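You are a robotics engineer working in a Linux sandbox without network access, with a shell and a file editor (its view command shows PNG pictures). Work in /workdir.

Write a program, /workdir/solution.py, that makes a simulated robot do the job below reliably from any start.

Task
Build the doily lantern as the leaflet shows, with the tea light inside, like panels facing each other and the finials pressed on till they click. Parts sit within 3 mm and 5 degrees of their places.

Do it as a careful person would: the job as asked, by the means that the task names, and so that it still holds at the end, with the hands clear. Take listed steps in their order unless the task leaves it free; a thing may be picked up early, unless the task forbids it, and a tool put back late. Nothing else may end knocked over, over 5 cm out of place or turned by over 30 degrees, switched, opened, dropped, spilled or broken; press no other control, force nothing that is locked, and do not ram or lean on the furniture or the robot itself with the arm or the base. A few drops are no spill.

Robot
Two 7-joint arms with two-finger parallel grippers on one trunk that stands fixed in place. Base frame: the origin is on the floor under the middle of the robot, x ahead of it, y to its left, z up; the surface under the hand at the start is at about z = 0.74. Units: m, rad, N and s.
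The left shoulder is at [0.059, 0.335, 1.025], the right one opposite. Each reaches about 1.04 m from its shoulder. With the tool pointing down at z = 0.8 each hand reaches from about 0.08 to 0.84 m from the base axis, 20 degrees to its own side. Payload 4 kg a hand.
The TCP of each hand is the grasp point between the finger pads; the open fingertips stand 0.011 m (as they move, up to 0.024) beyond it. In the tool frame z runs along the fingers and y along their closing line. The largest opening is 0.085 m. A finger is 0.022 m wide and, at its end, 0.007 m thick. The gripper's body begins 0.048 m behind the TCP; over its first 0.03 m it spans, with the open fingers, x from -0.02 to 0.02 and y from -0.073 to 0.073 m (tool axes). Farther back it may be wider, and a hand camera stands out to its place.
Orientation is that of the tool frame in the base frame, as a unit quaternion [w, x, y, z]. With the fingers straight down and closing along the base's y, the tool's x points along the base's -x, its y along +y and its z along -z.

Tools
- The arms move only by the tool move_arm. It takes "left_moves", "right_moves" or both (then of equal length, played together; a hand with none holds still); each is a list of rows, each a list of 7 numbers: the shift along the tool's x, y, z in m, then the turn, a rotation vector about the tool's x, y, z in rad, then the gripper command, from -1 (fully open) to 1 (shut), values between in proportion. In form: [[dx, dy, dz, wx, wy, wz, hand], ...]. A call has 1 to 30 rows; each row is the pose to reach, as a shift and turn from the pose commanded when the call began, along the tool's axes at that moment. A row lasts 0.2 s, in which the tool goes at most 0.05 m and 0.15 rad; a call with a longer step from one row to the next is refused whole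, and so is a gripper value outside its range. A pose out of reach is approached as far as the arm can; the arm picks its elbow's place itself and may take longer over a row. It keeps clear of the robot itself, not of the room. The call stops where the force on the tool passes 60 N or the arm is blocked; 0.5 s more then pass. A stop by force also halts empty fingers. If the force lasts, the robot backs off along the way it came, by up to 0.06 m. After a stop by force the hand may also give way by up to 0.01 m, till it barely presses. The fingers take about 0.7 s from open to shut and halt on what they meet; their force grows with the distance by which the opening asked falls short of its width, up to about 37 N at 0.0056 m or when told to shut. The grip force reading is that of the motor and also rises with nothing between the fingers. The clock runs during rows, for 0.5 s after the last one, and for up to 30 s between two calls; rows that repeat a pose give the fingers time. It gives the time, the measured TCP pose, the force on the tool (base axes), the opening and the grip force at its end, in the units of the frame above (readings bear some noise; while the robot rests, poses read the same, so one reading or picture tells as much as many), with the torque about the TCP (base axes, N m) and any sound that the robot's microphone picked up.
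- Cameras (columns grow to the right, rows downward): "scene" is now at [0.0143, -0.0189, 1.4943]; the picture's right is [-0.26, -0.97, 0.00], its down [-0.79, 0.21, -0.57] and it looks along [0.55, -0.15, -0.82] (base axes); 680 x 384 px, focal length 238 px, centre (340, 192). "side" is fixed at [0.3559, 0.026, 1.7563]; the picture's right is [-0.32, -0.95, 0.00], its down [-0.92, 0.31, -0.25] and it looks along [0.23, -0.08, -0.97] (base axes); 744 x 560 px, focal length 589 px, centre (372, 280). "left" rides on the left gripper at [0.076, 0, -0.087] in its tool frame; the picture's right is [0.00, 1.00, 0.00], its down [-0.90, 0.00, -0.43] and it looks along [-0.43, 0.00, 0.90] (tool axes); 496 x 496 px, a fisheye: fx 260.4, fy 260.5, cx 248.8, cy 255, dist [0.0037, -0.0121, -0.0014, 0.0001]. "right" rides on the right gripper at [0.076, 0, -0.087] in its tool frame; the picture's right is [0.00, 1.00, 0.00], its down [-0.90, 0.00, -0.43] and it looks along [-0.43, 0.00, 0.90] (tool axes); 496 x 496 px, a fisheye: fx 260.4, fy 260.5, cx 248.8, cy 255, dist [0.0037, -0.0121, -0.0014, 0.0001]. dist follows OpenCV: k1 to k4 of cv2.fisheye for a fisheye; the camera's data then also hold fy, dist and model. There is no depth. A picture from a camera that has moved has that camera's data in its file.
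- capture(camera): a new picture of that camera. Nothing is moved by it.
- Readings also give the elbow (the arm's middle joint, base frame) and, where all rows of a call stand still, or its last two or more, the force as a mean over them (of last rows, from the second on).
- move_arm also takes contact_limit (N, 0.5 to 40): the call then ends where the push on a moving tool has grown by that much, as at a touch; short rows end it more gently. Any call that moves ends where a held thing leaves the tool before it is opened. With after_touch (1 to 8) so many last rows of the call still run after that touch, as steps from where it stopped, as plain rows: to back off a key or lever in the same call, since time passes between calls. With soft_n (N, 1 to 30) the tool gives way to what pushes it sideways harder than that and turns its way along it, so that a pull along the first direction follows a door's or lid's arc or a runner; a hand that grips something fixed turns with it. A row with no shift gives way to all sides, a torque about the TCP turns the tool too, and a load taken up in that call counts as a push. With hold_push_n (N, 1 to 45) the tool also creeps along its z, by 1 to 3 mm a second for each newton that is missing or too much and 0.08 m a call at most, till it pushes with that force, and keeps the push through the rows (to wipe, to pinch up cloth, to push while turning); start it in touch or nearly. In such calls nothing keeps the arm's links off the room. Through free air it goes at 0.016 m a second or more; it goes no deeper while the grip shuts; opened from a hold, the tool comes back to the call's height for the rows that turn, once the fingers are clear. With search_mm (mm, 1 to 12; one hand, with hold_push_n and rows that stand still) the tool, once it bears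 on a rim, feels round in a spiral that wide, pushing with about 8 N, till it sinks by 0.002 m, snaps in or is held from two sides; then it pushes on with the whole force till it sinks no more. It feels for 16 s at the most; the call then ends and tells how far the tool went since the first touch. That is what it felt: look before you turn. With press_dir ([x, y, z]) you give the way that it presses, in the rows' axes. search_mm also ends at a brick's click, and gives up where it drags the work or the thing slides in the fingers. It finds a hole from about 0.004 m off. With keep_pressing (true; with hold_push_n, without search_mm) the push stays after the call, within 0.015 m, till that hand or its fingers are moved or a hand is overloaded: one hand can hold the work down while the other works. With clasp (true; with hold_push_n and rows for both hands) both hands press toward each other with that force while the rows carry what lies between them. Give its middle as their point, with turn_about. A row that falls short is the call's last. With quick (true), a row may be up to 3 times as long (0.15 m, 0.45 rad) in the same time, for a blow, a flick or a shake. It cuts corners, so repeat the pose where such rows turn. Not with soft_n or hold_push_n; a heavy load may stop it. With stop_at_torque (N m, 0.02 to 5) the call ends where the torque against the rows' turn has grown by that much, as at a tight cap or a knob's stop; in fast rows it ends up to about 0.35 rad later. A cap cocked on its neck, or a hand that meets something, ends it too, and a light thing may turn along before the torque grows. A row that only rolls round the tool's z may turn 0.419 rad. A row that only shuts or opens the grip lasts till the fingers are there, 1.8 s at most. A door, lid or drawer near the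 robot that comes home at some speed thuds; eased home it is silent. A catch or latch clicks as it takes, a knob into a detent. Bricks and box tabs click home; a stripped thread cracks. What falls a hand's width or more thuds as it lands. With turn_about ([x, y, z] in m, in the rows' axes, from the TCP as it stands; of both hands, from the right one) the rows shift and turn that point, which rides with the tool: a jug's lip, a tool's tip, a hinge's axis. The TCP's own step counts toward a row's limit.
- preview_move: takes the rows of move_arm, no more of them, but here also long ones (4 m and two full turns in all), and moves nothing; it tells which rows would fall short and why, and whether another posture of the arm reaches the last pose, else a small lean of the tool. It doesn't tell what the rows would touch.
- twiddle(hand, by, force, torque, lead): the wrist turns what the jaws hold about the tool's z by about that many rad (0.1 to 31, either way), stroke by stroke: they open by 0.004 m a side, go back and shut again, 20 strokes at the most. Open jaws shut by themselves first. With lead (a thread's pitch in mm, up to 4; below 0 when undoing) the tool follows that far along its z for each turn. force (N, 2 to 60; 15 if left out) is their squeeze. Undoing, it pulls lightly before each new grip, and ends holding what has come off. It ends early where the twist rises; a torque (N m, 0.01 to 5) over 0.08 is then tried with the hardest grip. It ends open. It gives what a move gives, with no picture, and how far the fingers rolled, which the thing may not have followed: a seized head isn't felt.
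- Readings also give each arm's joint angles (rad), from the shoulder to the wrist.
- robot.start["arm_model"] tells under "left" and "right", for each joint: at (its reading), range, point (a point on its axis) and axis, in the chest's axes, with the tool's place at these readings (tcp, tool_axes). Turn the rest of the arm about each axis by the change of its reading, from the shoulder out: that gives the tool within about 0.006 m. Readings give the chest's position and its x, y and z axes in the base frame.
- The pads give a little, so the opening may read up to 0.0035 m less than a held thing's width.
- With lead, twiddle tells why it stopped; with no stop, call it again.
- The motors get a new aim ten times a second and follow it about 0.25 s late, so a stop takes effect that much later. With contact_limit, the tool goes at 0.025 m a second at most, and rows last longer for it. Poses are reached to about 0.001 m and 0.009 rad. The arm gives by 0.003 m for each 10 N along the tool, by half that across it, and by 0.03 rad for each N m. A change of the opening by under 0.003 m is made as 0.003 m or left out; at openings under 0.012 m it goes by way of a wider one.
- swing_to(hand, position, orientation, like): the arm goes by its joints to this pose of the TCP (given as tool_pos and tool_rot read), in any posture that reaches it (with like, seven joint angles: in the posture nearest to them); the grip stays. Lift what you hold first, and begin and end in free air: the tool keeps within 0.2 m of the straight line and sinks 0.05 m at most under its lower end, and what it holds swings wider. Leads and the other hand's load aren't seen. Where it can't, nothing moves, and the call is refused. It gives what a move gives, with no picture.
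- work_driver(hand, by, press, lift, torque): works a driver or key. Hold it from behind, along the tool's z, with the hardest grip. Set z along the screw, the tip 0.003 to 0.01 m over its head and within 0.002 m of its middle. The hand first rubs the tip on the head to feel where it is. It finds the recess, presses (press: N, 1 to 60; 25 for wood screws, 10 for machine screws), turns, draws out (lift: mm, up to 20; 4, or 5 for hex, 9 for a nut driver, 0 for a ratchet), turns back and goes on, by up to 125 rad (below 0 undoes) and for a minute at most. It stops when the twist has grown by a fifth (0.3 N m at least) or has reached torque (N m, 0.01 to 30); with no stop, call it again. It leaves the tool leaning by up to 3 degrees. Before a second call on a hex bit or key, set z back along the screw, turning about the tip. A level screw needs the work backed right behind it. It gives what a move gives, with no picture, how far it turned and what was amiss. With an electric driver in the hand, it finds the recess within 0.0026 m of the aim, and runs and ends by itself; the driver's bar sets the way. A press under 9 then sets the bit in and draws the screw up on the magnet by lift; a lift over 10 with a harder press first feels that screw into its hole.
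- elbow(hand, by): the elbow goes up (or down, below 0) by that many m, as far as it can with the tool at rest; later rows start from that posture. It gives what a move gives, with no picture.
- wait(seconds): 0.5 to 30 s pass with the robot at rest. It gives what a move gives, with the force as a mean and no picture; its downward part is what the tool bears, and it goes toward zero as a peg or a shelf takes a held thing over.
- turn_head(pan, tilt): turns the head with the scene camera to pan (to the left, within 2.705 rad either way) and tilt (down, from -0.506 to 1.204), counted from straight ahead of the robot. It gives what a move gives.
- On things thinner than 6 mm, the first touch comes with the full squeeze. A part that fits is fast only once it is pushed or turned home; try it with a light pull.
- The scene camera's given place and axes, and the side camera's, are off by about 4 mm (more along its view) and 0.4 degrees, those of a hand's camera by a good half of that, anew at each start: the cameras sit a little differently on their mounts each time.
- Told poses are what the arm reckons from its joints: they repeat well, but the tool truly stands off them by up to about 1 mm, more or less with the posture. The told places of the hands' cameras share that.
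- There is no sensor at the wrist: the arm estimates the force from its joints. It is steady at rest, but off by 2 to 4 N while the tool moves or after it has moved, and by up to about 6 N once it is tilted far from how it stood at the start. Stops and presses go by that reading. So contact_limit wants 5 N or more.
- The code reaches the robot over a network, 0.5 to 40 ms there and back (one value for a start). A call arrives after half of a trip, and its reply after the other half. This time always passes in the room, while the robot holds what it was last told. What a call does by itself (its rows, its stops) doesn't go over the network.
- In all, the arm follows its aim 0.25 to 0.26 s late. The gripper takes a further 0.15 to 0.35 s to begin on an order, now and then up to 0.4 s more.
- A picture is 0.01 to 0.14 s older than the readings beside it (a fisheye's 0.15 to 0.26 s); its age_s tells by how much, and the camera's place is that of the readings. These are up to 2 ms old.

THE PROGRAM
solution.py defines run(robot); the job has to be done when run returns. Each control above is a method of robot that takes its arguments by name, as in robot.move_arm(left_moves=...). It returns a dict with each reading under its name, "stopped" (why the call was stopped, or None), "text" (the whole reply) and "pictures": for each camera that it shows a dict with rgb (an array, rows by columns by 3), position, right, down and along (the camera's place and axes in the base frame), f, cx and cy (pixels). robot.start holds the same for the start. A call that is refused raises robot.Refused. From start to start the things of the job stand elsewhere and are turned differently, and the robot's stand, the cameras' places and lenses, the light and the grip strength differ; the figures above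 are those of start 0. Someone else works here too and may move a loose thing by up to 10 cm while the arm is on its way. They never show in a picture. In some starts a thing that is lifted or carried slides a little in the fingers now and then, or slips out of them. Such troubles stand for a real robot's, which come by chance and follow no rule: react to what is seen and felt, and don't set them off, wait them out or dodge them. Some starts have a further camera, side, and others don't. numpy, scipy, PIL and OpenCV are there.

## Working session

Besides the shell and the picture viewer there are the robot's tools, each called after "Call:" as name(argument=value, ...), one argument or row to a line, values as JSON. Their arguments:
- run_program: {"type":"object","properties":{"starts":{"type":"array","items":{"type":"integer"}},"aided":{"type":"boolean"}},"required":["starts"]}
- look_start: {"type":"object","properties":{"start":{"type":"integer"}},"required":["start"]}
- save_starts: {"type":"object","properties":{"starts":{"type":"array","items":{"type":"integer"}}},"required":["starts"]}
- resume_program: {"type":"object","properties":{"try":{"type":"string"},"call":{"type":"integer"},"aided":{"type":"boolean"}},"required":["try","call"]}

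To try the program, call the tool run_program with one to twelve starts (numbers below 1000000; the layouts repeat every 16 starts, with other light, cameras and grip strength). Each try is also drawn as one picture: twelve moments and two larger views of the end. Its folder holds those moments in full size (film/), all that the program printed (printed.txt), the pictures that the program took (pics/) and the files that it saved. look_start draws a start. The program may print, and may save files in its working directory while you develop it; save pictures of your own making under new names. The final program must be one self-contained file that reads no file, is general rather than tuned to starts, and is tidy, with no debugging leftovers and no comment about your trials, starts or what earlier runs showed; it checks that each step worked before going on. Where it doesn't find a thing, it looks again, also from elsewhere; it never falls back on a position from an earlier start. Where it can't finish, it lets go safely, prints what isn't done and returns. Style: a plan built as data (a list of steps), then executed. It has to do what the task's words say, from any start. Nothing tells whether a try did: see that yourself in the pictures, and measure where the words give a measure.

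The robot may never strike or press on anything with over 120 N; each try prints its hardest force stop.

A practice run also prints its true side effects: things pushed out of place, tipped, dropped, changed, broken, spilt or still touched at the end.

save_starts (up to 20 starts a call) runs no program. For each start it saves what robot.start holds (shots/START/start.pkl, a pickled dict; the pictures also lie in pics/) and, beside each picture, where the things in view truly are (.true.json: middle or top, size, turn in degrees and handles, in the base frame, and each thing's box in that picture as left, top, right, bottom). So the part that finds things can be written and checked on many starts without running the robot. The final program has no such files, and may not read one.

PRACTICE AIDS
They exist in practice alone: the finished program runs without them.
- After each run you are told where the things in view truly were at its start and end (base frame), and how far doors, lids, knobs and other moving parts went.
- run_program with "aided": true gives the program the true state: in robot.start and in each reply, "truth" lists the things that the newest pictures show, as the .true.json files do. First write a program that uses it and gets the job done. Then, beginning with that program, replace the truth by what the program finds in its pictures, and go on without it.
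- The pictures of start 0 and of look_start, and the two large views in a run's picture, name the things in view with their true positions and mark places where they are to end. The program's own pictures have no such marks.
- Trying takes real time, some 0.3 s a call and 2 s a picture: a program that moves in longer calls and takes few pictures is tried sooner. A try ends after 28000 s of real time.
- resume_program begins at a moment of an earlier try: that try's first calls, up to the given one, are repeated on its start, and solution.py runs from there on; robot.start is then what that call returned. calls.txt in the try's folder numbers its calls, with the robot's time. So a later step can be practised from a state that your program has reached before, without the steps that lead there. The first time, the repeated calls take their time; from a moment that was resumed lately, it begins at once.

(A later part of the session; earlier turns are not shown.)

```bash
cd /workdir/dev; cat p4_space.py p5_find.py
```

```text
# ---------------------------------------------------------------- free space and ways through it

LINK_RADII = np.array([.062, .052, .048])
WRIST_END = 0.135
BOX_CORNERS = np.array(list(itertools.product((0, 1), repeat=3)))


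def box_distance(points, boxes):
    """For each box, the signed distance of the nearest point."""
    if not len(points):
        return np.full(len(boxes), np.inf)
    out = np.abs(points[:, None] - boxes.mean(1)) - (boxes[:, 1] - boxes[:, 0]) / 2
    return (norm(np.maximum(out, 0)) + np.minimum(out.max(-1), 0)).min(0)


def box_corners(boxes):
    return boxes[:, BOX_CORNERS, np.arange(3)]


def segment_distance(points, a, b):
    along = np.clip((points - a) @ (b - a) / norm(b - a) ** 2, 0, 1)
    return norm(points - a - along[:, None] * (b - a))


@functools.lru_cache(None)
def hand_skin(width):
    return Shape(*[box(*zip(lo, hi), BLACK, edged=False) for lo, hi in hand_boxes(width)]).skin


def arm_line(hand, T, elbow):
    """Shoulder, elbow, wrist and the end of the wrist's link."""
    return np.array([hand.kinematics.shoulder, elbow, *apply(T, [-EZ * hand.kinematics.wrist, -EZ * WRIST_END])])


def home(hand):
    """The pose, posture and elbow of a parked arm: on its own side, high over the table's near edge."""
    T = pose((0.34, 0.38 * hand.side, 1.10), DOWN)
    q, elbow = hand.kinematics.inverse(T)[:2]
    return T, q[len(q) // 2], elbow[len(q) // 2]


class Space:
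    """What one arm has to keep clear of: things, walls, the table and the other arm, as it stands or once parked."""

    def __init__(self, scene, hand, ignore=(), parked=False, sinking=0.0, extra=()):
        self.hand, self.walls, other = hand, scene.walls, hand.other
        T, _, elbow = home(other) if parked else (other.T, other.q, other.elbow)
        tools = [raised(T, -depth) for depth in np.linspace(0, sinking, int(sinking / .04) + 1)]
        self.blinds = [(hand_shape(round(other.width, 3)), T)]
        clouds = [apply(b.T, b.shape.skin) for b in [*scene.bodies, *scene.lids, *extra]
                  if b not in ignore and hand.load not in b.lineage() and not (parked and b.held)]
        self.points = np.vstack(clouds + [apply(T, hand_skin(round(other.width, 2))) for T in tools])
        lines = [arm_line(other, T, elbow) for T in tools]
        self.links = np.vstack([np.linspace(a, b, 12) for line in lines for a, b in zip(line, line[1:])])
        self.link_radii = np.tile(np.repeat(LINK_RADII, 12), len(lines))

    def box_gaps(self, T, boxes):
        """How far each box, given in the frame T, is from the nearest obstacle."""
        local = apply(inv(T), self.points)
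        local = local[np.all((local > boxes[:, 0].min(0) - .03) & (local < boxes[:, 1].max(0) + .03), 1)]
        corners = apply(T, box_corners(boxes))
        gaps = [box_distance(local, boxes), corners[..., 2].min(1) - TABLE,
                (corners @ self.walls[:, :3].T + self.walls[:, 3]).min((1, 2))]
        for radius in np.unique(self.link_radii):
            gaps.append(box_distance(apply(inv(T), self.links[self.link_radii == radius]), boxes) - radius - .02)
        return np.min(gaps, 0)

    def link_gaps(self, T, elbow):
        line = arm_line(self.hand, T, elbow)
        high = self.points[self.points[:, 2] > line[1:, 2].min() - 0.1]
        gaps = []
        for a, b, radius in zip(line, line[1:], LINK_RADII):
            near = np.r_[segment_distance(high, a, b), segment_distance(self.links, a, b) - self.link_radii - .02,
                         self.walls @ np.r_[b, 1], b[2] - TABLE]
            gaps.append(near.min() - radius)
        return np.array(gaps)

    def gaps(self, T, elbow, width, load=None):
        """Clearance of each piece of the gripper, the arm and the load, a shape at a pose in the tool frame."""
        gaps = [self.box_gaps(T, hand_boxes(width)), self.link_gaps(T, elbow)]
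        if load:
            gaps.append(self.box_gaps(T @ load.local, load.shape.boxes))
        return np.concatenate(gaps)

    def posture(self, poses, widths, margin=0.0):
        """The best posture for a run of nearby poses, as its cost and the joint angles at the first one."""
        kinematics, cost, solutions = self.hand.kinematics, 0, []
        for T in poses:
            q, elbow, _, room = kinematics.inverse(T)
            to_wall = (elbow @ self.walls[:, :3].T + self.walls[:, 3]).min(1) - LINK_RADII[0]
            wrapped = np.abs(q - solutions[0][0]).max(1) > 1.2 if solutions else False
            cost = np.maximum(cost, np.where((room < 0.1) | (to_wall < 0.02) | wrapped, np.inf,
                                             3 * np.exp(-np.maximum(room, 0) / 0.15) + np.exp(-to_wall / 0.03)))
            if np.isinf(cost).all():
                return np.inf, None
            solutions.append((q, elbow))
        across = max(0, -self.hand.side * poses[0][1, 3] - 0.08)
        cost = cost + 0.4 * (kinematics.SWIVELS - 0.2 * self.hand.side) ** 2 + 3 * across
        best = np.argmin(cost + 0.01 * np.abs(solutions[0][0] - self.hand.q).max(1))
        cost = cost[best]
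        for T, (_, elbow) in zip(poses[::-1], solutions[::-1]):
            gaps = np.min([self.gaps(T, elbow[best], width) for width in widths], 0) - margin
            gaps[[2, 3, 6, 7]] -= 0.004
            gaps[8:] -= 0.008
            if gaps.min() < 0:
                return np.inf, None
            cost += 0.3 * np.exp(-gaps / 0.005).sum() / len(poses)
        return cost, solutions[0][0][best]

    def clear(self, a, b, margin):
        """Whether the arm stays clear while its joints go from a to b."""
        hand = self.hand
        q = np.linspace(a, b, int(np.abs(b - a) @ (.7, .7, .5, .6, .35, .45, .12) / 0.02) + 2)
        joints, _, tools = hand.kinematics.forward(q)
        order = np.random.default_rng(0).permutation(len(q))
        return all(np.all(self.gaps(tools[i], joints[i, 3], hand.width, hand.load) > margin) for i in order)

    def routes(self, q):
        """Chains of postures that lead clear of everything from the present one to q, the shortest first."""
        hand, start = self.hand, self.hand.q
        joints, _, tools = hand.kinematics.forward(np.array([start, q]))
        at_ends = np.minimum(*[self.gaps(T, j[3], hand.width, hand.load) for T, j in zip(tools, joints)])
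        margin = np.minimum(at_ends - 0.004, 0.022)
        lift = -np.eye(7)[1] * hand.kinematics.signs[1]
        fold = np.eye(7)[3] * hand.kinematics.signs[3]
        chains = [[]]
        for up in [a * lift + b * fold for a, b in ((.08, 0), (.16, 0), (.26, 0), (.3, .2), (.42, .15), (.55, .35))]:
            chains += [[(start + q) / 2 + up], [start + up], [q + up], [start + up, q + up]]
        for up in (.3 * lift + .2 * fold, .55 * lift + .35 * fold):
            chains += [[start + up, np.r_[start[:k], q[k:]] + up, q + up] for k in (6, 4)]
            chains += [[start + up, np.r_[q[:k], start[k:]] + up, q + up] for k in (6, 4)]
        for chain in chains:
            chain = [start] + [hand.kinematics.within(v) for v in chain] + [q]
            if all(self.clear(a, b, margin) for a, b in zip(chain, chain[1:])):
                yield chain
        yield from self.detours(start, q, margin)

    def detours(self, start, goal, margin):
        """Grows random chains of rising postures from both ends, and yields those that meet."""
        kinematics, random, trees = self.hand.kinematics, np.random.default_rng(0), [[[start]], [[goal]]]
        for k in range(500):
            near, far = trees[k % 2], trees[1 - k % 2]
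            chain = near[random.integers(len(near))]
            q = kinematics.within(chain[-1] + random.normal(size=7) * (.2, .2, .2, .3, .4, .3, .4))
            old, new = kinematics.forward(np.array([chain[-1], q]))[2][:, :3, 3]
            if new[2] > min(old[2], 1.0) and new[0] > .25 and self.clear(chain[-1], q, margin):
                near.append(chain + [q])
                rest = min(far, key=lambda other: norm(other[-1] - q))
                if self.clear(q, rest[-1], margin):
                    yield (near[-1] + rest[::-1])[::-1 if k % 2 else 1]


def legs(kinematics, a, b):
    """Splits a joint move into pieces over which the tool neither sags nor swings wide."""
    points = kinematics.forward(np.linspace(a, b, 15))[2][:, :3, 3]
    sag = points[[0, -1], 2].min() - points[:, 2].min()
    wide = segment_distance(points, points[0], points[-1] + 1e-6).max()
    if sag < 0.03 and wide < 0.12:
        return [b]
    return legs(kinematics, a, (a + b) / 2) + legs(kinematics, (a + b) / 2, b)


def follow(hand, chain, T):
    """Swings through a chain of postures, the last of which has the tool at T."""
    stops = [q for a, b in zip(chain, chain[1:]) for q in legs(hand.kinematics, a, b)]
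    tools = list(hand.kinematics.forward(np.array(stops))[2][:-1]) + [T]
    for q, tool in zip(stops, tools):
        stopped = hand.swing(tool, q)
        if stopped:
            raise Trouble(f'the {hand.name} arm was stopped on its way: {stopped}')


def try_routes(scene, hand, T, q):
    """Takes the tool through free air to T in the posture q, if there is a way; says whether there was."""
    for _ in range(3):
        for chain in itertools.islice(Space(scene, hand).routes(q), 4):
            try:
                follow(hand, chain, T)
                return True
            except hand.rig.robot.Refused:
                if norm(hand.q - chain[0]) > 0.02:
                    break
        else:
            break
    return False


def park(scene, hand):
    """Takes a hand home; says whether it got there."""
    T, q, _ = home(hand)
    q[6] = np.clip(hand.q[6], -2.7, 2.7)
    return gap(hand.T, T)[0] < 0.03 or try_routes(scene, hand, hand.kinematics.forward(q[None])[2][0], q)


def travel(scene, hand, T, q):
    """Parks the other arm and takes this one to T in the posture q."""
    if not park(scene, hand.other):
        park(scene, hand)
        park(scene, hand.other)
    if not (try_routes(scene, hand, T, q) or park(scene, hand) and try_routes(scene, hand, T, q)):
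        raise Trouble(f'the {hand.name} arm found no free way')


def camera_at(target, distance, azimuth, pitch):
    """The tool pose at which the hand's camera looks at a point, pitched that far below the horizontal."""
    C = tool_axes(azimuth, 64.5 * DEG - pitch) @ LENS
    return pose(target - C[:3, 2] * distance, C) @ inv(LENS)


# ---------------------------------------------------------------- finding things

WOOD, YELLOW, PAPER, BARE = (BROWN, DARK), (TAN, BRASS), (PINK, BLUE), (WHITE,)


def grid(xs, ys, zs):
    return np.array(list(itertools.product(*map(np.atleast_1d, (xs, ys, zs)))))


def face(x, y, z):
    return grid(np.linspace(-x, x, int(x / .01) + 2), np.linspace(-y, y, int(y / .01) + 2), z)


def border(x, y, z):
    points = face(x, y, z)
    return points[np.isclose(np.abs(points[:, 0]), x) | np.isclose(np.abs(points[:, 1]), y)]


def circle(radius, z):
    return np.array([(radius * np.cos(a), radius * np.sin(a), z) for a in np.arange(8) * np.pi / 4])


PANEL_PROBES = [(PAPER + (TAN,), .3, grid((-.025, 0, .025), 0, (.05, .09))),
                (PAPER, .2, grid((-.025, .025), 0, (.05, .09))),
                ((TAN,), .2, grid((-.036, .036), 0, (.05, .09)))]
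PROBES = {
    'base': [(WOOD, 1, face(.058, .058, DECK)), ((DARK,), .4, grid((-PITCH, PITCH), (-PITCH, PITCH), DECK)),
             (YELLOW, .4, circle(.0206, .035)), (BARE, .6, border(.076, .076, DECK))],
    'roof': [(WOOD, 1, face(.058, .058, .007)), ((BRASS,), .6, circle(.004, .042)),
             (BARE, .6, border(.074, .074, .007))],
    'post': [((TAN,), .5, grid(0, 0, (.04, .07, .1, .125)))],
    'pink panel': PANEL_PROBES,
    'blue panel': PANEL_PROBES,
    'post rack': [(WOOD, .6, face(.022, .087, .02)), (BARE, .3, border(.040, .105, .02))],
    'panel rack': [(WOOD, .6, face(.04, .071, .0185)), (BARE, .3, border(.057, .089, .0185))],
    'finial': [((BRASS,), 1, grid(0, 0, (.006, .010, .014))), (YELLOW, .5, grid(0, 0, (.002, .019)))],
    'tea light': [(YELLOW, 1, grid(0, 0, (.024, .028))), (BARE, 1, circle(.016, .017))],
}


def evidence(views, wanted, points):
    """How far the views agree that the points have one of the wanted colours: 1 for yes, -1 for bare table."""
    value = np.full(len(COLOURS), -0.3)
    value[[WHITE, TEAL]], value[list(wanted)] = -1, 1
    total = count = 0
    for view in views:
        pixels = view.project(points)
        column, row = np.moveaxis(np.clip(pixels.round(), 0, view.size - 1).astype(int), -1, 0)
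        seen = view.classes[row, column]
        open_view = view.inside(pixels) & (seen != BLACK) & ~view.hidden[row, column]
        total, count = total + open_view * value[seen], count + open_view
    return total / np.maximum(count, min(len(views), 2))


def search(views, bodies, area, turns, cell):
    """Slides and turns a group of bodies over an area (low and high corner), best matches first.

    Yields a score up to 1 and the motion that takes the group there.
    """
    pivot = apply(bodies[0].T, bodies[0].shape.middle) * (1, 1, 0)
    layers = {}
    for body in bodies:
        for wanted, weight, points in PROBES[body.name]:
            for p in apply(body.T, points) - pivot:
                layers.setdefault((wanted, round(p[2] / .004) * .004), []).append((*p[:2], weight / len(points)))
    probes = np.vstack(list(layers.values()))
    pad = int(norm(probes[:, :2]).max() / cell) + 2
    nx, ny = ((np.asarray(area[1]) - area[0]) / cell).astype(int) + 1
    xy = np.moveaxis(np.mgrid[-pad:nx + pad, -pad:ny + pad], 0, -1) * cell + area[0]
    scores = np.zeros((len(turns), nx, ny), np.float32)
    for (wanted, z), layer in layers.items():
        seen = evidence(views, wanted, np.dstack([xy, np.full(xy.shape[:2], z)])).astype(np.float32)
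        layer = np.array(layer)
        for score, angle in zip(scores, turns):
            cells = (layer[:, :2] @ turn(EZ, angle)[:2, :2].T / cell).round().astype(int) + pad
            for (i, j), weight in zip(cells, layer[:, 2] / probes[:, 2].sum()):
                score += float(weight) * seen[i:i + nx, j:j + ny]
    scores = 0.7 * scores + 0.3 * ndimage.uniform_filter(scores, (1, 3, 3))
    best, xy = scores.max(0), xy[pad:-pad, pad:-pad]
    while best.max() > 0:
        i, j = np.unravel_index(best.argmax(), best.shape)
        yield best[i, j], flat_pose(*xy[i, j], 0, turns[scores[:, i, j].argmax()]) @ pose(-pivot)
        best[norm(xy - xy[i, j]) < 0.6 * bodies[0].shape.radius + 0.008] = 0


def find_leaflet(views, nearest):
    """The leaflet's pose: that of the leaning plane on which the views agree best about its print."""
    feet, ys, heights = np.arange(nearest, nearest + .25, .005), np.arange(-.70, .20, .005), np.arange(.015, .2, .005)
    points = grid(feet, ys, heights).reshape(len(feet), len(ys), -1, 3)
    points[..., 0] += points[..., 2] * np.tan(LEAFLET_LEAN)
    inks = []
    for view in views:
        ink = cv2.GaussianBlur(view.image[..., 1], (0, 0), 1.2) - cv2.GaussianBlur(view.image[..., 1], (0, 0), 5)
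        pixels = view.project(points + EZ * TABLE)
        inks.append(view.sample(pixels, np.clip(ink, -.08, .08) * ~view.hidden) * view.inside(pixels, 12))
    agreement = (np.sum(inks, 0) ** 2 - np.sum(np.square(inks), 0)).sum(2)
    agreement = ndimage.uniform_filter1d(agreement, int(.38 / .005), axis=1, mode='constant')
    i, j = np.unravel_index(agreement.argmax(), agreement.shape)
    return pose((feet[i], ys[j], TABLE)) @ turn(EY, LEAFLET_LEAN)


def table_edge(views):
    """How far the table goes to the right."""
    ys = np.arange(-.45, -.95, -.005)
    bare = evidence(views, BARE, grid(np.arange(.36, .74, .02), ys, TABLE)).reshape(-1, len(ys))
    return ys[np.argmax(np.cumsum(np.percentile(bare, 70, axis=0) - 0.3))]


def groove_turn(views, post, scene):
    """The quarter turns that bring a post's x and y axes onto its grooved faces, and how sure that is."""
    across = np.array([-6.2, -1.4, -.7, 0, .7, 1.4, 6.2]) * MM
    darkness = np.zeros(4)
    for k, view in itertools.product(range(4), views):
        T = post.seen_at(view) @ turn(EZ, k * np.pi / 2)
        points = apply(T, grid(.009, across, np.arange(.04, .125, .008))).reshape(len(across), -1, 3)
        rows = view.shows(scene, points).all(0)
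        pixels = view.project(points[:, rows])
        if rows.sum() > 2 and T[:3, 0] @ unit(view.eye - points.mean((0, 1))) > 0.15:
            light = view.sample(pixels).sum(-1).mean(1)
            width = norm(pixels[0] - pixels[-1]).mean()
            contrast = 1 - light[1:-1].min() / light[[0, -1]].mean()
            weight = np.clip((width - 6) / 2, 0, 1) * np.sqrt(rows.mean())
            darkness[k] += weight * np.clip(contrast / 0.1 - 1.4, -1, 1)
    scores = darkness + np.roll(darkness, -1) - darkness.sum() / 2
    return int(scores.argmax()), np.diff(np.sort(scores))[-1]


def paper_colour(views, panel, scene):
    votes = np.zeros(len(COLOURS))
    for view in views:
        points = apply(panel.seen_at(view), grid((-.026, -.02, .02, .026), (-.0017, .0017), (.03, .06, .085, .093)))
        column, row = view.project(points[view.shows(scene, points)]).round().astype(int).T
        votes += np.bincount(view.classes[row, column], minlength=len(COLOURS))
    return 'pink panel' if votes[PINK] > votes[BLUE] else 'blue panel'
```

```bash
cd /workdir/dev; cat p6_scene.py p7_grips.py
```

```text
# ---------------------------------------------------------------- what is on the table

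SURVEY = [('left', (.44, .04, 1.12), 50, 52), ('left', (.44, .04, 1.12), 0, 52), ('left', (.58, .16, 1.13), -110, 60),
          ('left', (.44, .34, 1.12), -30, 50), ('right', (.56, -.16, 1.12), -70, 58),
          ('right', (.57, -.30, 1.12), -15, 60), ('right', (.43, -.38, 1.11), 25, 54),
          ('right', (.54, -.12, 1.12), 90, 52)]
SECOND_SURVEY = [('left', (.36, .20, 1.10), 10, 45), ('left', (.52, -.05, 1.10), -40, 58),
                 ('left', (.62, .30, 1.10), -70, 50), ('right', (.36, -.15, 1.10), -25, 45),
                 ('right', (.62, -.36, 1.10), 40, 60), ('right', (.62, -.10, 1.10), 60, 56)]
WORK_AREA = np.array([(.28, -.66), (.90, .42)])
ON_TABLE = spread((5, 5, .2), (.05, .05, 3))
LYING = turn(EY, np.pi / 2)
LEAST_SCORE = {'post rack': .5, 'panel rack': .25, 'base': .45, 'roof': .62, 'finial': .62, 'tea light': .7}
LEAST_SHARE = 0.55
RESTS = {'finial': [raised(LYING, .0079), np.eye(4)], 'post': [raised(LYING, .009), np.eye(4)],
         'pink panel': [raised(turn(EX, np.pi / 2), .0016)], 'blue panel': [raised(turn(EX, np.pi / 2), .0016)]}


def part(name, local, parent=None):
    return Body(name, SHAPES[name], local, parent)


def level_spread(body, shift=5, angle=3):
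    """Prior deviations of a body that may slide and turn on a level face."""
    up = np.abs(body.T[2, :3]) > 0.7
    return spread(np.where(up, .25, shift), np.where(up, angle, .1))


def walls(far, right):
    """The planes that bound the arms' room: one leaning back from the table at far, one upright at right."""
    back = -rotation(EY * LEAFLET_LEAN)[:, 0]
    return np.array([[*back, -back @ (far, 0, TABLE)], [0, 1, 0, -right]])


def lid(area, height):
    """An obstacle that keeps the arms above an area in which things may stand anywhere."""
    shape = Shape(box(area[:, 0], area[:, 1], (height - MM, height), WHITE, edged=False))
    shape.skin = thinned(shape.skin, .02)
    return Body('lid', shape, np.eye(4))


class Scene:
    """The things on the table, as far as they have been seen."""

    def __init__(self, rig):
        self.rig, self.walls, self.bodies = rig, walls(.74, -.58), []
        self.lids = [lid(np.array([(.33, -.55), (.90, .50)]), .93)]

    def named(self, *names):
        return [b for b in self.bodies if b.name in names]

    def riders(self, body):
        return [b for b in self.bodies if body in b.lineage()[1:]]

    def look_from(self, hand, T):
        q = Space(self, hand, parked=True).posture([T], [hand.width])[1]
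        if q is None or hand.load:
            return []
        travel(self, hand, T, q)
        return self.rig.look(hand.name)

    def look_around(self, places):
        views = []
        for name, lens, azimuth, pitch in places:
            hand = self.rig.hands[name]
            views += self.look_from(hand, camera_at(np.array(lens), 0, azimuth * DEG, pitch * DEG))
        return views

    def survey(self):
        """Finds the whole kit, and how the hands' cameras sit."""
        views = self.look_around(SURVEY)
        try:
            self.identify(views)
        except Trouble:
            self.bodies = []
            self.identify(views + self.look_around(SECOND_SURVEY))
        self.lids = []
        self.read_grooves(self.named('post'), views)

    def is_free(self, body, T):
        """Whether a body at T would stand clear of the other things."""
        others = [b for b in self.bodies if body not in b.lineage() and not b.held]
        points = np.vstack([apply(b.T, np.vstack([b.shape.skin, b.shape.middle])) for b in others] + [np.zeros((0, 3))])
        behind = [apply(inv(b.T), T[:3, 3]) for b in self.named('leaflet')]
        return (box_distance(apply(inv(T), points), body.shape.boxes).min() > -3 * MM
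                and not any(x > 0 and abs(y) < .25 for x, y, _ in behind))

    def matches(self, views, body, area):
        """The scores and poses at which a body, with what it carries, could be in an area; the best first."""
        group, small, start = [body] + self.riders(body), body.shape.radius < 0.04, body.T
        period = {'base': 90, 'roof': 90, 'tea light': 1}.get(body.name, 180) if len(group) == 1 else 360
        turns = np.arange(0, period, 30 if small else 6) * DEG
        for score, motion in itertools.islice(search(views, group, area, turns, .003 if small else .005), 12):
            if self.is_free(body, motion @ start):
                body.put(motion @ start)
                near = body.middle[:2] + np.array([[-.012], [.012]])
                for _, nudge in itertools.islice(search(views, group, near, np.arange(-6, 7, 2) * DEG, .002), 1):
                    yield score, nudge @ motion @ start

    def add(self, views, name, T, area=WORK_AREA, contents=()):
        body = part(name, raised(T, TABLE))
        self.bodies = self.bodies + [body] + [part(n, local, body) for n, local in contents]
        score, T = next(self.matches(views, body, area), (0, None))
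        if score < LEAST_SCORE[name]:
            raise Trouble(f'the {name} was not found')
        body.put(T)
        return body

    def calibrate(self, views, free, anchors=(), reaches=(6, 4, 2.5)):
        hands = self.rig.hands.values()
        pads = [Body('pads', OPEN_PADS, np.eye(4), hand) for hand in hands]
        cameras = {**{h.mount: spread(2.5, .35) for h in hands}, **{v: spread(.3, .04) for v in views}}
        return fit(views, {**free, **cameras}, self.bodies, pads + list(anchors), reaches)

    def identify(self, views):
        self.bodies, upright = [], np.eye(4)
        for view in views:
            view.hide([])
        self.base, roof = self.add(views, 'base', upright), self.add(views, 'roof', upright)
        self.calibrate(views, {b: ON_TABLE for b in self.bodies})
        post_rack = self.add(views, 'post rack', upright,
                             contents=[('post', pose((0, .048 * k, RACK_FLOOR))) for k in np.arange(4) - 1.5])
        panel_rack = self.add(views, 'panel rack', upright,
                              contents=[('pink panel', pose((0, .038 * k, RACK_FLOOR))) for k in np.arange(4) - 1.5])
        posts, panels = self.riders(post_rack), self.riders(panel_rack)
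        free = {b: ON_TABLE for b in self.bodies if b.parent is None}
        self.calibrate(views, free, posts)
        for panel in panels:
            panel.name = paper_colour(views, panel, self.bodies)
            panel.shape = SHAPES[panel.name]
            self.find_lean(views, panel)
        if len(self.named('pink panel')) != 2:
            raise Trouble('the colours of the panels could not be told apart')
        free.update({b: spread((.7, .7, .3), (.2, .2, 1)) for b in posts})
        free.update({b: spread((1, 1, .3), (1, .2, 1)) for b in panels})
        self.calibrate(views, free, reaches=(2.5, 2))
        farthest = {b: apply(b.T, b.shape.corners)[:, 0].max() for b in self.bodies}
        leaflet = part('leaflet', find_leaflet(views, max(.68, farthest[roof] - .03)))
        self.bodies.append(leaflet)
        self.walls = walls(max(leaflet.T[0, 3], *farthest.values()) + .04, table_edge(views))
        area = np.array([WORK_AREA[0], (WORK_AREA[1, 0], max(post_rack.T[1, 3], panel_rack.T[1, 3]) + .06)])
        finials = [self.add(views, 'finial', RESTS['finial'][0], area) for _ in range(4)]
        tea = self.add(views, 'tea light', upright, area)
        for finial in finials:
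            self.orient(views, finial)
        fit(views, {tea: ON_TABLE}, self.bodies, reaches=(3, 2))

    def best_fit(self, views, body, poses, deviations, reaches=(5, 3, 2)):
        """Fits a body from each of these poses and keeps the best; returns the share of its outline found."""
        results, riders = [], self.riders(body)
        for T in poses:
            body.put(T, body.parent)
            results.append((share(fit(views, {body: deviations}, self.bodies, riders, reaches), body, *riders),
                            body.local))
        found, body.local = max(results, key=first)
        return found

    def find_lean(self, views, panel):
        """Finds to which side a panel leans in its slot."""
        return self.best_fit(views, panel, [levelled(panel.T) @ turn(EX, a * DEG) for a in (-3.5, 0, 3.5)],
                             spread((1, .7, .3), (1, .2, 1)), (4, 2.5, 2))

    def orient(self, views, body, count=6):
        """Finds which way round a lying body points."""
        poses = [about(body.middle, spin) @ body.T for spin in spins(count)]
        return self.best_fit(views, body, poses, level_spread(body, 3, 25), (3, 2, 1.5))

    def viewpoints(self, hand, points, azimuths, distances, pitches, space, dislike=lambda eye: 0, count=3):
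        """The best few poses and postures from which a hand's camera sees the points, with their costs."""
        placed = [(b.shape, b.T) for b in self.bodies] + space.blinds
        target, options, best = points.mean(0) + EZ * 0.02, [], []
        for azimuth, distance, pitch in itertools.product(azimuths, distances, pitches):
            T = camera_at(target, distance, azimuth, pitch * DEG)
            options.append((4 * distance + dislike((T @ LENS)[:3, 3]), T))
        for cost, T in sorted(options, key=first):
            limit = best[-1][0] if len(best) == count else np.inf
            if cost < limit:
                effort, q = space.posture([T], [OPEN], margin=0.025)
                if cost + effort < limit:
                    cost += effort + 3 * (1 - in_sight(placed, (T @ LENS)[:3, 3], points).mean())
                    best = sorted(best + [(cost, hand, T, q)], key=first)[:count]
        return best

    def look_at(self, points, azimuths, distances=(.2, .25, .3), pitches=(35, 48, 60)):
        """A view of the points by the empty hand that gets the best one."""
        options = [option for hand in self.rig.hands.values() if not hand.load for option in
                   self.viewpoints(hand, points, azimuths, distances, pitches, Space(self, hand, parked=True), count=1)]
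        if not options:
            return []
        _, hand, T, q = min(options, key=first)
        hand.open_to(OPEN)
        travel(self, hand, T, q)
        return self.rig.look(hand.name)

    def confirm(self, views, body):
        """Measures a body and its carrier anew; they have to be about where they were."""
        carrier, before = body.lineage()[-1], body.T
        free = {body: level_spread(body, 1, 1), **{v: spread(.5, .05) for v in views}}
        free[carrier] = level_spread(carrier, 2.5, 10 if body.name == 'finial' else 1.5)
        others = [b for b in self.riders(carrier) if b is not body]
        tally = fit(views, free, self.bodies, others)
        found = share(tally, body)
        if body.name == 'finial':
            found = self.orient(views, body, 2)
        elif body is not carrier and body.name != 'post':
            found = self.find_lean(views, body)
        log('confirm', body.name, '%.2f %.2f' % (found, share(tally, carrier, *others)), show(inv(before) @ body.T))
        if body is not carrier and share(tally, carrier, body, *others) < LEAST_SHARE:
            raise Astray(carrier, 'is not where it was')
        if found < LEAST_SHARE:
            raise Astray(body, 'is not where it was')

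    def stayed(self, views, rack, slot, height):
        """Whether a rack still stands on the table after a part was drawn that high out of one of its slots."""
        start, inward = rack.T, unit((rack.T[:3, 3] - slot) * (1, 1, 0))
        edge = start[:3, 3] + inward * np.abs(rack.shape.corners[:, 1]).max()
        tipped = [about(edge, rotation(np.cross(EZ, inward) * h / norm(edge - slot))) @ start
                  for h in (height / 2, height)]
        hanging = self.best_fit(views, rack, tipped + [raised(start, height)], spread(2, (2, 1, 1)))
        risen = apply(rack.T @ inv(start), slot)[2] - slot[2]
        standing = self.best_fit(views, rack, [start], spread((2, 2, .2), (.1, .1, 1)))
        log('  rack standing %.2f hanging %.2f risen %.1f' % (standing, hanging, risen * 1000), show(inv(start) @ rack.T))
        if risen > .006 and hanging > standing + .1:
            rack.put(start)
            return False
        return True

    def refind(self, body):
        """Looks for a thing that was moved or dropped: round its last place first, then everywhere."""
        group, spot = [body] + self.riders(body), body.middle * (1, 1, 0) + EZ * TABLE
        near = spot[:2] + np.array([[-.15], [.15]])
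        height = max(apply(b.T, b.shape.corners)[:, 2].max() for b in group)
        self.lids, views = [lid(near, min(height, TABLE + .19))], []
        for azimuth in (0, 110, -110):
            views += self.look_at(spot + circle(.07, .01), (azimuth + np.arange(-40, 41, 20)) * DEG, (.3, .36), (60, 75))
        if not self.locate(views, body, near) and not self.locate(views + self.look_around(SURVEY), body, WORK_AREA):
            raise Trouble(f'the {body.name} was not found again')
        self.lids = []
        if body.name == 'post' and body.parent is None:
            self.read_grooves([body], views)

    def locate(self, views, body, area):
        """Tries a body at the seats it was last at or bound for, and in each way that it can rest on the table."""
        start, parent, results = body.local, body.parent, []
        for view in views:
            view.hide([b for b in self.bodies if body not in b.lineage()])
        for seat in [seat for seat in body.seats if seat.parent]:
            body.put(seat.T, seat.parent)
            found = (self.find_lean(views, body) if 'panel' in body.name and 'rack' in seat.parent.name
                     else self.best_fit(views, body, [seat.T], spread(1, 1)))
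            results.append((found + .1, body.local, body.parent))
        for rest in RESTS.get(body.name, [np.eye(4)]):
            body.put(raised(rest, TABLE))
            for score, T in list(itertools.islice(self.matches(views, body, area), 3)):
                body.put(T)
                found = (self.orient(views, body, 6 if body.name == 'finial' else 2) if lean(rest) > 1
                         else self.best_fit(views, body, [T], level_spread(body)))
                log('  match %.2f %.2f' % (score, found), show(body.T))
                results.append((found - .3 * (1 - score), body.local, None))
        found, body.local, body.parent = max(results + [(.45, start, parent)], key=first)
        log('refound', body.name, show(body.T), '%.2f' % found)
        return found > .45

    def read_grooves(self, posts, views=()):
        """Looks at posts from their corners until it is plain which of their faces have the grooves."""
        views, unsure = list(views), list(posts)
        for side in (45, -45, 25, -25, 70, -70):
            facing = wrap(heading(unsure[0].T[:, 1]), np.pi / 2)
            points = np.array([apply(p.T, (0, 0, PIN_TOP)) for p in unsure]) - EZ * 0.002
            fresh = self.look_at(points - EZ * 0.04, facing + (side + np.array([-10, 0, 10])) * DEG,
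                                 pitches=(25, 35, 45))
            if fresh:
                fit(views + fresh, {**{p: level_spread(p, .7, 1) for p in posts}, fresh[0]: spread(1.5, .2)},
                    self.bodies, reaches=(4, 2.5, 2))
            views += fresh
            for post in list(unsure):
                quarters, certainty = groove_turn(views, post, self.bodies)
                log('groove', quarters, round(certainty, 2))
                if certainty > 0.6:
                    post.local = post.local @ turn(EZ, quarters * np.pi / 2)
                    unsure.remove(post)
            if not unsure:
                return
        raise Trouble('the grooves of a post could not be made out')


# ---------------------------------------------------------------- grips and the choice among them

class Grip:
    """Where the tool stands on a part: its fingertips reach depth past the origin of a frame on the part."""

    def __init__(self, frame, depth, width, opening, cost=0.0):
        self.width, self.opening, self.widths, self.cost = width, opening, (width, opening), cost
        self.local = frame @ pose(EZ * (depth - tip_length(width)))


def on_axis(height, azimuth, tilt):
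    return pose(EZ * height) @ tool_axes(azimuth * DEG, tilt * DEG)


def end_grip(tilt, lowest, width, opening, cost=0.0):
    """A grip from above whose lowest pad corner is at a given height of the part."""
    aside = .006 * np.clip(tilt / 24, -1, 1)
    frame = on_axis(lowest + (PAD - abs(aside)) * abs(np.sin(tilt * DEG)), 0, tilt) @ pose(-EX * aside)
    return Grip(frame, 0, width, opening, cost + (tilt / 20) ** 2)


def side_grip(azimuth, tilt, radius, lowest, width, opening, cost=0.0):
    """A slanting grip that can also take the part off the table as it lies."""
    s, c = abs(np.sin(tilt * DEG)), np.cos(tilt * DEG)
    depth = (radius - 1.2 * MM - PAD * abs(c)) / s
    return Grip(on_axis(lowest + depth * c + PAD * s, azimuth, tilt), depth, width, opening, cost)


PANEL_GRIPS = [Grip(on_axis(PANEL_HEIGHT, 0, tilt), .022, .003, .018, ((tilt - 5) / 25) ** 2)
               for tilt in (-30, -15, 0, 10, 20, 30)]
GRIPS = {
    'base': [end_grip(tilt, DECK + .001, .0436, .062) for tilt in (-24, -16, -8, 0, 8, 16, 24)],
    'tea light': [end_grip(tilt, .0085, .038, .056) for tilt in (-32, -24, -16, -8, 0, 8, 16, 24, 32)],
    'post': [Grip(on_axis(.1235, azimuth, tilt), depth, .018, .034, cost + ((tilt - 15) / 40) ** 2)
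             for azimuth in (0, 90, 180, 270) for tilt in (-52, -40, -25, -10, 5, 18, 30, 40, 52)
             for depth, cost in ((.022, 0), (.008, .6))],
    'pink panel': PANEL_GRIPS,
    'blue panel': PANEL_GRIPS,
    'roof': [end_grip(tilt, .029, .022, .040) for tilt in (-36, -24, -12, 0, 12, 24, 36)],
    'finial': [side_grip(0, sign * tilt, .0079, lowest, .0158, .032, cost) for tilt, lowest, cost in
               ((80, -.002, 0), (70, -.002, 0), (58, -.004, .2), (45, -.005, .4), (32, -.004, .2)) for sign in (1, -1)]
    + [end_grip(tilt, .002, .0158, .032, .3) for tilt in (-16, 0, 16)],
}
SHIFTING_GRIPS = {
    'finial': [side_grip(0, sign * tilt, .0079, -.003, .0158, .032, abs(tilt - 90) / 100)
               for sign in (1, -1) for tilt in (90, 102, 115, 130, 145)]
    + [Grip(pose(EZ * .011) @ turn(EX, a * DEG) @ DOWN @ pose(EX * x), .004, .022, .038, .8)
       for a in (90, -90) for x in (-.005, .005)],
}
SPINS = {'base': 24, 'tea light': 24, 'post': 1, 'pink panel': 2, 'blue panel': 2, 'roof': 24, 'finial': 24}
SYMMETRY = {**SPINS, 'base': 4, 'roof': 4}
RISE = {'base': .03, 'tea light': .045, 'post': .04, 'pink panel': .04, 'blue panel': .04, 'roof': .035,
        'finial': .035}


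class Reach:
    """A way for a hand to be at a part: the tool's pose, the part's turn about its axis, and the posture above."""

    def __init__(self, cost=np.inf, T=None, spin=None, q=None):
        self.cost, self.T, self.spin, self.q = cost, T, spin, q


def reach(space, T, hold, widths, turns, rise):
    """The best way to have a part at T, turned in one of the ways given, with the tool at hold on it."""
    best = Reach()
    for spin in turns:
        tool = T @ spin @ hold
        if tool[2, 2] < 0.1 and abs(tool[2, 1]) < 0.15:
            cost, q = space.posture([raised(tool, rise), tool], widths)
            if cost < best.cost:
                best = Reach(cost, tool, spin, q)
    return best
```

```bash
cd /workdir/dev; cat p8_build.py
```

```text
# ---------------------------------------------------------------- taking parts and putting them in

class Seat(Body):
    """A place for a part, which waits at the height hover above it and slides in from the height entry."""

    def __init__(self, name, local, parent=None, entry=0.0, hover=.035):
        super().__init__(name, SHAPES[name], local, parent)
        self.entry, self.hover = entry, hover


PANEL_SEAT = (pose((0, -PITCH, DECK)), .110, .15)
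SEATS = {'tea light': (pose((0, 0, DECK)), .0074, .04), 'post': (pose((-PITCH, -PITCH, .008)), .020, .045),
         'pink panel': PANEL_SEAT, 'blue panel': PANEL_SEAT, 'roof': (pose((0, 0, .138)), .0193, .045),
         'finial': (pose((-PITCH, -PITCH, .145)), .0123, .035)}
PANEL_MOUTH = grid((-.039, .039), 0, (.003, .015))
MOUTHS = {'tea light': circle(.023, .001), 'post': border(.011, .011, .002), 'roof': border(.05, .05, .011),
          'pink panel': PANEL_MOUTH, 'blue panel': PANEL_MOUTH, 'finial': grid(0, 0, (-.002, .002, .006, .024))}
PECKS = [np.zeros(2)] * 2 + [np.array([np.cos(2.4 * k), np.sin(2.4 * k)]) * 0.4 * MM * np.sqrt(k) for k in range(1, 23)]


def grip_spread(body, slide=1.5, swing=2.0):
    """Prior deviations of a held body, which can slide and swing between the pads but hardly across them."""
    across = np.abs(body.local[1, :3])
    return spread(.4 + slide * np.sqrt(np.maximum(1 - across ** 2, 0)), .6 + swing * across)


class Handler:
    """Takes parts and puts them into seats or on the table."""

    def __init__(self, scene):
        self.scene, self.rig, self.hands = scene, scene.rig, list(scene.rig.hands.values())

    def way_to_take(self, hand, body, grip, space=None):
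        space = space or Space(self.scene, hand, [body], parked=True)
        return reach(space, body.T, grip.local, grip.widths, spins(SPINS[body.name]), RISE[body.name])

    def way_to_put(self, hand, seat, grip, hold, space=None):
        space = space or Space(self.scene, hand, parked=True)
        return reach(space, seat.T, hold, grip.widths, spins(SYMMETRY[seat.name]), seat.hover)

    def choose(self, bodies, seat, grips, limit=np.inf):
        """The hand, part and grip with which a seat is filled most easily, or None."""
        best, least = None, limit
        for hand in self.hands:
            spaces = {b: Space(self.scene, hand, [b], parked=True) for b in bodies}
            for grip in sorted(grips, key=lambda g: g.cost):
                if grip.cost < least:
                    way, body = min(((self.way_to_take(hand, b, grip, spaces[b]), b) for b in bodies),
                                    key=lambda option: option[0].cost)
                    cost = way.cost + grip.cost
                    if cost < least:
                        cost += self.way_to_put(hand, seat, grip, way.spin @ grip.local, spaces[body]).cost
                    if cost < least:
                        best, least = (hand, body, grip), cost
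        log('choose', seat.name, best and (best[0].name, grips.index(best[2])), round(least, 2))
        return best

    def take(self, hand, body, grip):
        scene, rise = self.scene, RISE[body.name]
        way = self.way_to_take(hand, body, grip)
        hand.open_to(grip.opening)
        travel(scene, hand, raised(way.T, rise), way.q)
        scene.confirm(self.rig.look(hand.name), body)
        tool, rack = body.T @ way.spin @ grip.local, body.parent
        if gap(tool, way.T)[1] > 12 * DEG:
            raise Trouble(f'the {body.name} lies another way round')
        hand.move(raised(tool, rise - .005))
        if hand.move(tool, step=.005, contact_limit=8) and hand.T[2, 3] > tool[2, 3] + .002:
            hand.move(raised(tool, rise))
            raise Astray(body.lineage()[-1], 'was in the way of the fingers')
        hand.open_to(max(grip.width - .006, 0))
        hand.stay(2)
        if not max(grip.width - .0035, .0012) < hand.width < grip.width + .0015:
            hand.open_to(grip.opening)
            hand.move(raised(tool, rise))
            raise Astray(body.lineage()[-1], 'was missed by the grip')
        body.seats = [Seat(body.name, levelled(body.local), rack, rack.shape.corners[:, 2].max() - RACK_FLOOR, rise)
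                      if rack else Seat(body.name, body.T)]
        hand.load, hand.grip, hand.held_width = body, grip, hand.width
        body.parent, body.local = hand, inv(way.spin @ grip.local)
        if rack:
            self.draw_out(hand, body.seats[0])
        else:
            hand.move(raised(tool, .02), step=.005)
        hand.move(raised(hand.aim, rise - .02), step=.015)

    def draw_out(self, hand, slot):
        """Lifts the load out of its slot, leaning it a little inward so that it cannot wedge and take the rack along."""
        body, rack, pivot = hand.load, slot.parent, apply(slot.T, EZ * slot.entry / 2)
        inward = unit((rack.T[:3, 3] - pivot) * (1, 1, 0))
        for angle in (1.2, -.5, 2.5):
            axis = (hand.aim @ body.local)[:3, 2]
            start = about(pivot, rotation(np.cross(axis, EZ + inward * angle * DEG))) @ hand.aim
            hand.move(start, raised(start, .02), step=.003)
            if self.scene.stayed(self.rig.look(hand.name), rack, pivot, .02):
                return
            hand.move(start, step=.002, contact_limit=8)
        self.let_go(hand, slot.T, rack)
        raise Astray(rack, f'came along with a {body.name}')

    def let_go(self, hand, T, parent=None):
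        body, hand.load = hand.load, None
        hand.open_to(hand.grip.opening)
        body.put(T, parent)
        hand.rise(RISE[body.name])

    def put(self, hand, seat):
        """Carries the load to a seat and leaves it there."""
        body = hand.load
        way = self.way_to_put(hand, seat, hand.grip, inv(body.local))
        if way.q is None:
            raise Trouble(f'the {body.name} cannot be brought to its place')
        body.seats = [body.seats[0], seat]
        travel(self.scene, hand, raised(way.T, seat.hover), way.q)
        if seat.parent:
            self.insert(hand, seat, way.spin)
        else:
            self.lay(hand, seat.T @ way.spin)

    def lay(self, hand, T):
        body = hand.load
        tool = T @ inv(body.local)
        hand.move(raised(tool, .008), step=.005, contact_limit=10)
        hand.move(raised(tool, -.001), step=.002, contact_limit=8)
        self.let_go(hand, T)
        self.scene.confirm(self.rig.look(hand.name), body)

    def watch(self, hand, seat):
        """Brings the other hand's camera to where it sees the seat from aside; returns the cameras to use."""
        other, points = hand.other, apply(raised(seat.T, seat.entry), MOUTHS[seat.name])
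        space = Space(self.scene, other, sinking=seat.hover)
        own = unit(np.cross(hand.T[:3, 1], EZ))
        other.open_to(OPEN)
        for _, _, T, q in self.scene.viewpoints(other, points, np.arange(0, 360, 20) * DEG, (.2, .25, .3), (20, 35, 50),
                                                space, lambda eye: 2 * (unit(eye - points.mean(0)) @ own) ** 2):
            if try_routes(self.scene, other, T, q):
                return hand.name, other.name
        log('no watcher')
        return hand.name,

    def measure(self, hand, carrier, cameras, reaches):
        """Measures the held part against the thing that it goes into, and what stands in that."""
        scene, body, riders = self.scene, hand.load, self.scene.riders(carrier)
        views = self.rig.look(*cameras)
        posts = [b for b in riders if b.name == 'post' and carrier is scene.base]
        for post in posts:
            post.local = post.seats[-1].local
        free = {body: grip_spread(body), carrier: spread((2, 2, .7), (.1, .1, 1))}
        free.update({v: spread(1.2, .2) for v in views[1:]})
        free.update({p: spread((.3, .3, .1), (.15, .15, .7)) for p in posts})
        a, b = body.local, carrier.T
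        tally = fit(views, free, scene.bodies, [b for b in riders if b not in posts], reaches)
        log('  measure', body.name, '%.2f' % share(tally, body), show(inv(a) @ body.local), '| %.2f' % share(tally, carrier, *riders), show(inv(b) @ carrier.T))
        if share(tally, carrier, *riders) < LEAST_SHARE:
            carrier.put(b)
            body.local = a
            raise Astray(carrier, 'is not where it was')

    def mouth(self, seat):
        """The pose of a seat, moved along with the posts that flank or carry it."""
        posts = [p for p in self.scene.named('post') if p.parent is seat.parent is self.scene.base]
        tops = [(apply(p.T, EZ * POST_LENGTH), apply(p.seats[-1].T, EZ * POST_LENGTH)) for p in posts]
        shifts = [true - ideal for true, ideal in tops if norm((ideal - seat.T[:3, 3])[:2]) < .07]
        return shifted(seat.T, np.mean(shifts, 0) * (1, 1, 0)) if shifts and seat.name != 'post' else seat.T

    def insert(self, hand, seat, spin):
        """Lines the load up by sight, pecks round the mouth of the seat till it enters, and lowers it home."""
        scene, body, name, entry = self.scene, hand.load, seat.name, seat.entry
        target = lambda height: raised(self.mouth(seat) @ spin @ inv(body.local), height)
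        height = lambda: body.T[2, 3] - seat.T[2, 3]
        cameras = self.watch(hand, seat)
        self.measure(hand, seat.parent, cameras, (6, 4, 2.5, 2))
        hand.move(target(seat.hover - .01))
        hand.move(target(entry + .004), step=.004, contact_limit=8)
        for attempt, peck in enumerate(PECKS):
            if attempt % 3 == 0 or attempt == 1:
                self.measure(hand, seat.parent, cameras, (4, 2.5, 2))
            start = shifted(target(entry + .0025), seat.T[:3, :2] @ peck)
            hand.settle(start, apply(start @ body.local, np.zeros(3)))
            start = hand.aim
            hand.move(raised(start, -.008), step=.0015, contact_limit=6)
            log('  peck', name, attempt, show(inv(self.mouth(seat)) @ body.T @ inv(spin)), hand.force)
            if height() < entry - .003:
                for limit in (8, 12, 18):
                    if height() > (.006 if name == 'finial' else .0018):
                        hand.move(raised(hand.aim, -height() - .002), step=.004 if height() > .01 else .002,
                                  contact_limit=limit)
                log('  lowered', name, attempt, show(inv(seat.T) @ body.T @ inv(spin)), hand.force)
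                if height() < (.009 if name == 'finial' else .003):
                    break
            hand.move(raised(start, .0015), step=.005)
        else:
            hand.move(target(seat.hover), step=.01)
            raise Trouble(f'the {name} would not go in')
        self.let_go(hand, seat.T @ spin, seat.parent)
        views, ideal = self.rig.look(*cameras), body.local
        free = {body: spread((1, 1, 2), (1, 1, 2)), **{v: spread(1, .15) for v in views}}
        others = [b for b in scene.riders(seat.parent) if b is not body]
        found = share(fit(views, free, scene.bodies, [seat.parent] + others, (4, 2.5, 2)), body)
        log('  placed', name, '%.2f' % found, show(inv(ideal) @ body.local))
        off, body.local = gap(ideal, body.local)[0], ideal
        if name != 'finial' and (found < LEAST_SHARE or off > .003):
            raise Astray(body, 'does not sit in its place')

    def press(self, finial):
        """Presses a finial down with one fingertip of a shut hand until it clicks."""
        scene = self.scene
        hold = pose((0, 0, .022)) @ DOWN @ pose((0, .0035, -tip_length(0)))
        ways = [(reach(Space(scene, hand, [finial], parked=True), finial.T, hold, [0], spins(12), .035), hand)
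                for hand in self.hands]
        way, hand = min(ways, key=lambda option: option[0].cost + 2 * norm(option[1].T[:3, 3] - finial.middle))
        if way.q is None:
            raise Trouble('a finial cannot be reached from above')
        hand.open_to(0)
        travel(scene, hand, raised(way.T, .035), way.q)
        for force in (22, 32, 45):
            if not self.rig.clicks:
                hand.move(raised(way.T, .008), step=.005, contact_limit=8)
                hand.move(raised(way.T, -.003), step=.0015, contact_limit=6)
                log('  touch', show(inv(way.T) @ hand.T), hand.force)
                hand.stay(8, hold_push_n=force)
                log('  press', force, show(inv(way.T) @ hand.T), hand.force, self.rig.clicks)
                hand.move(raised(hand.aim, .008), step=.004)
        hand.move(raised(way.T, .035), step=.01)
        if not self.rig.clicks:
            raise Astray(finial, 'did not click')
```

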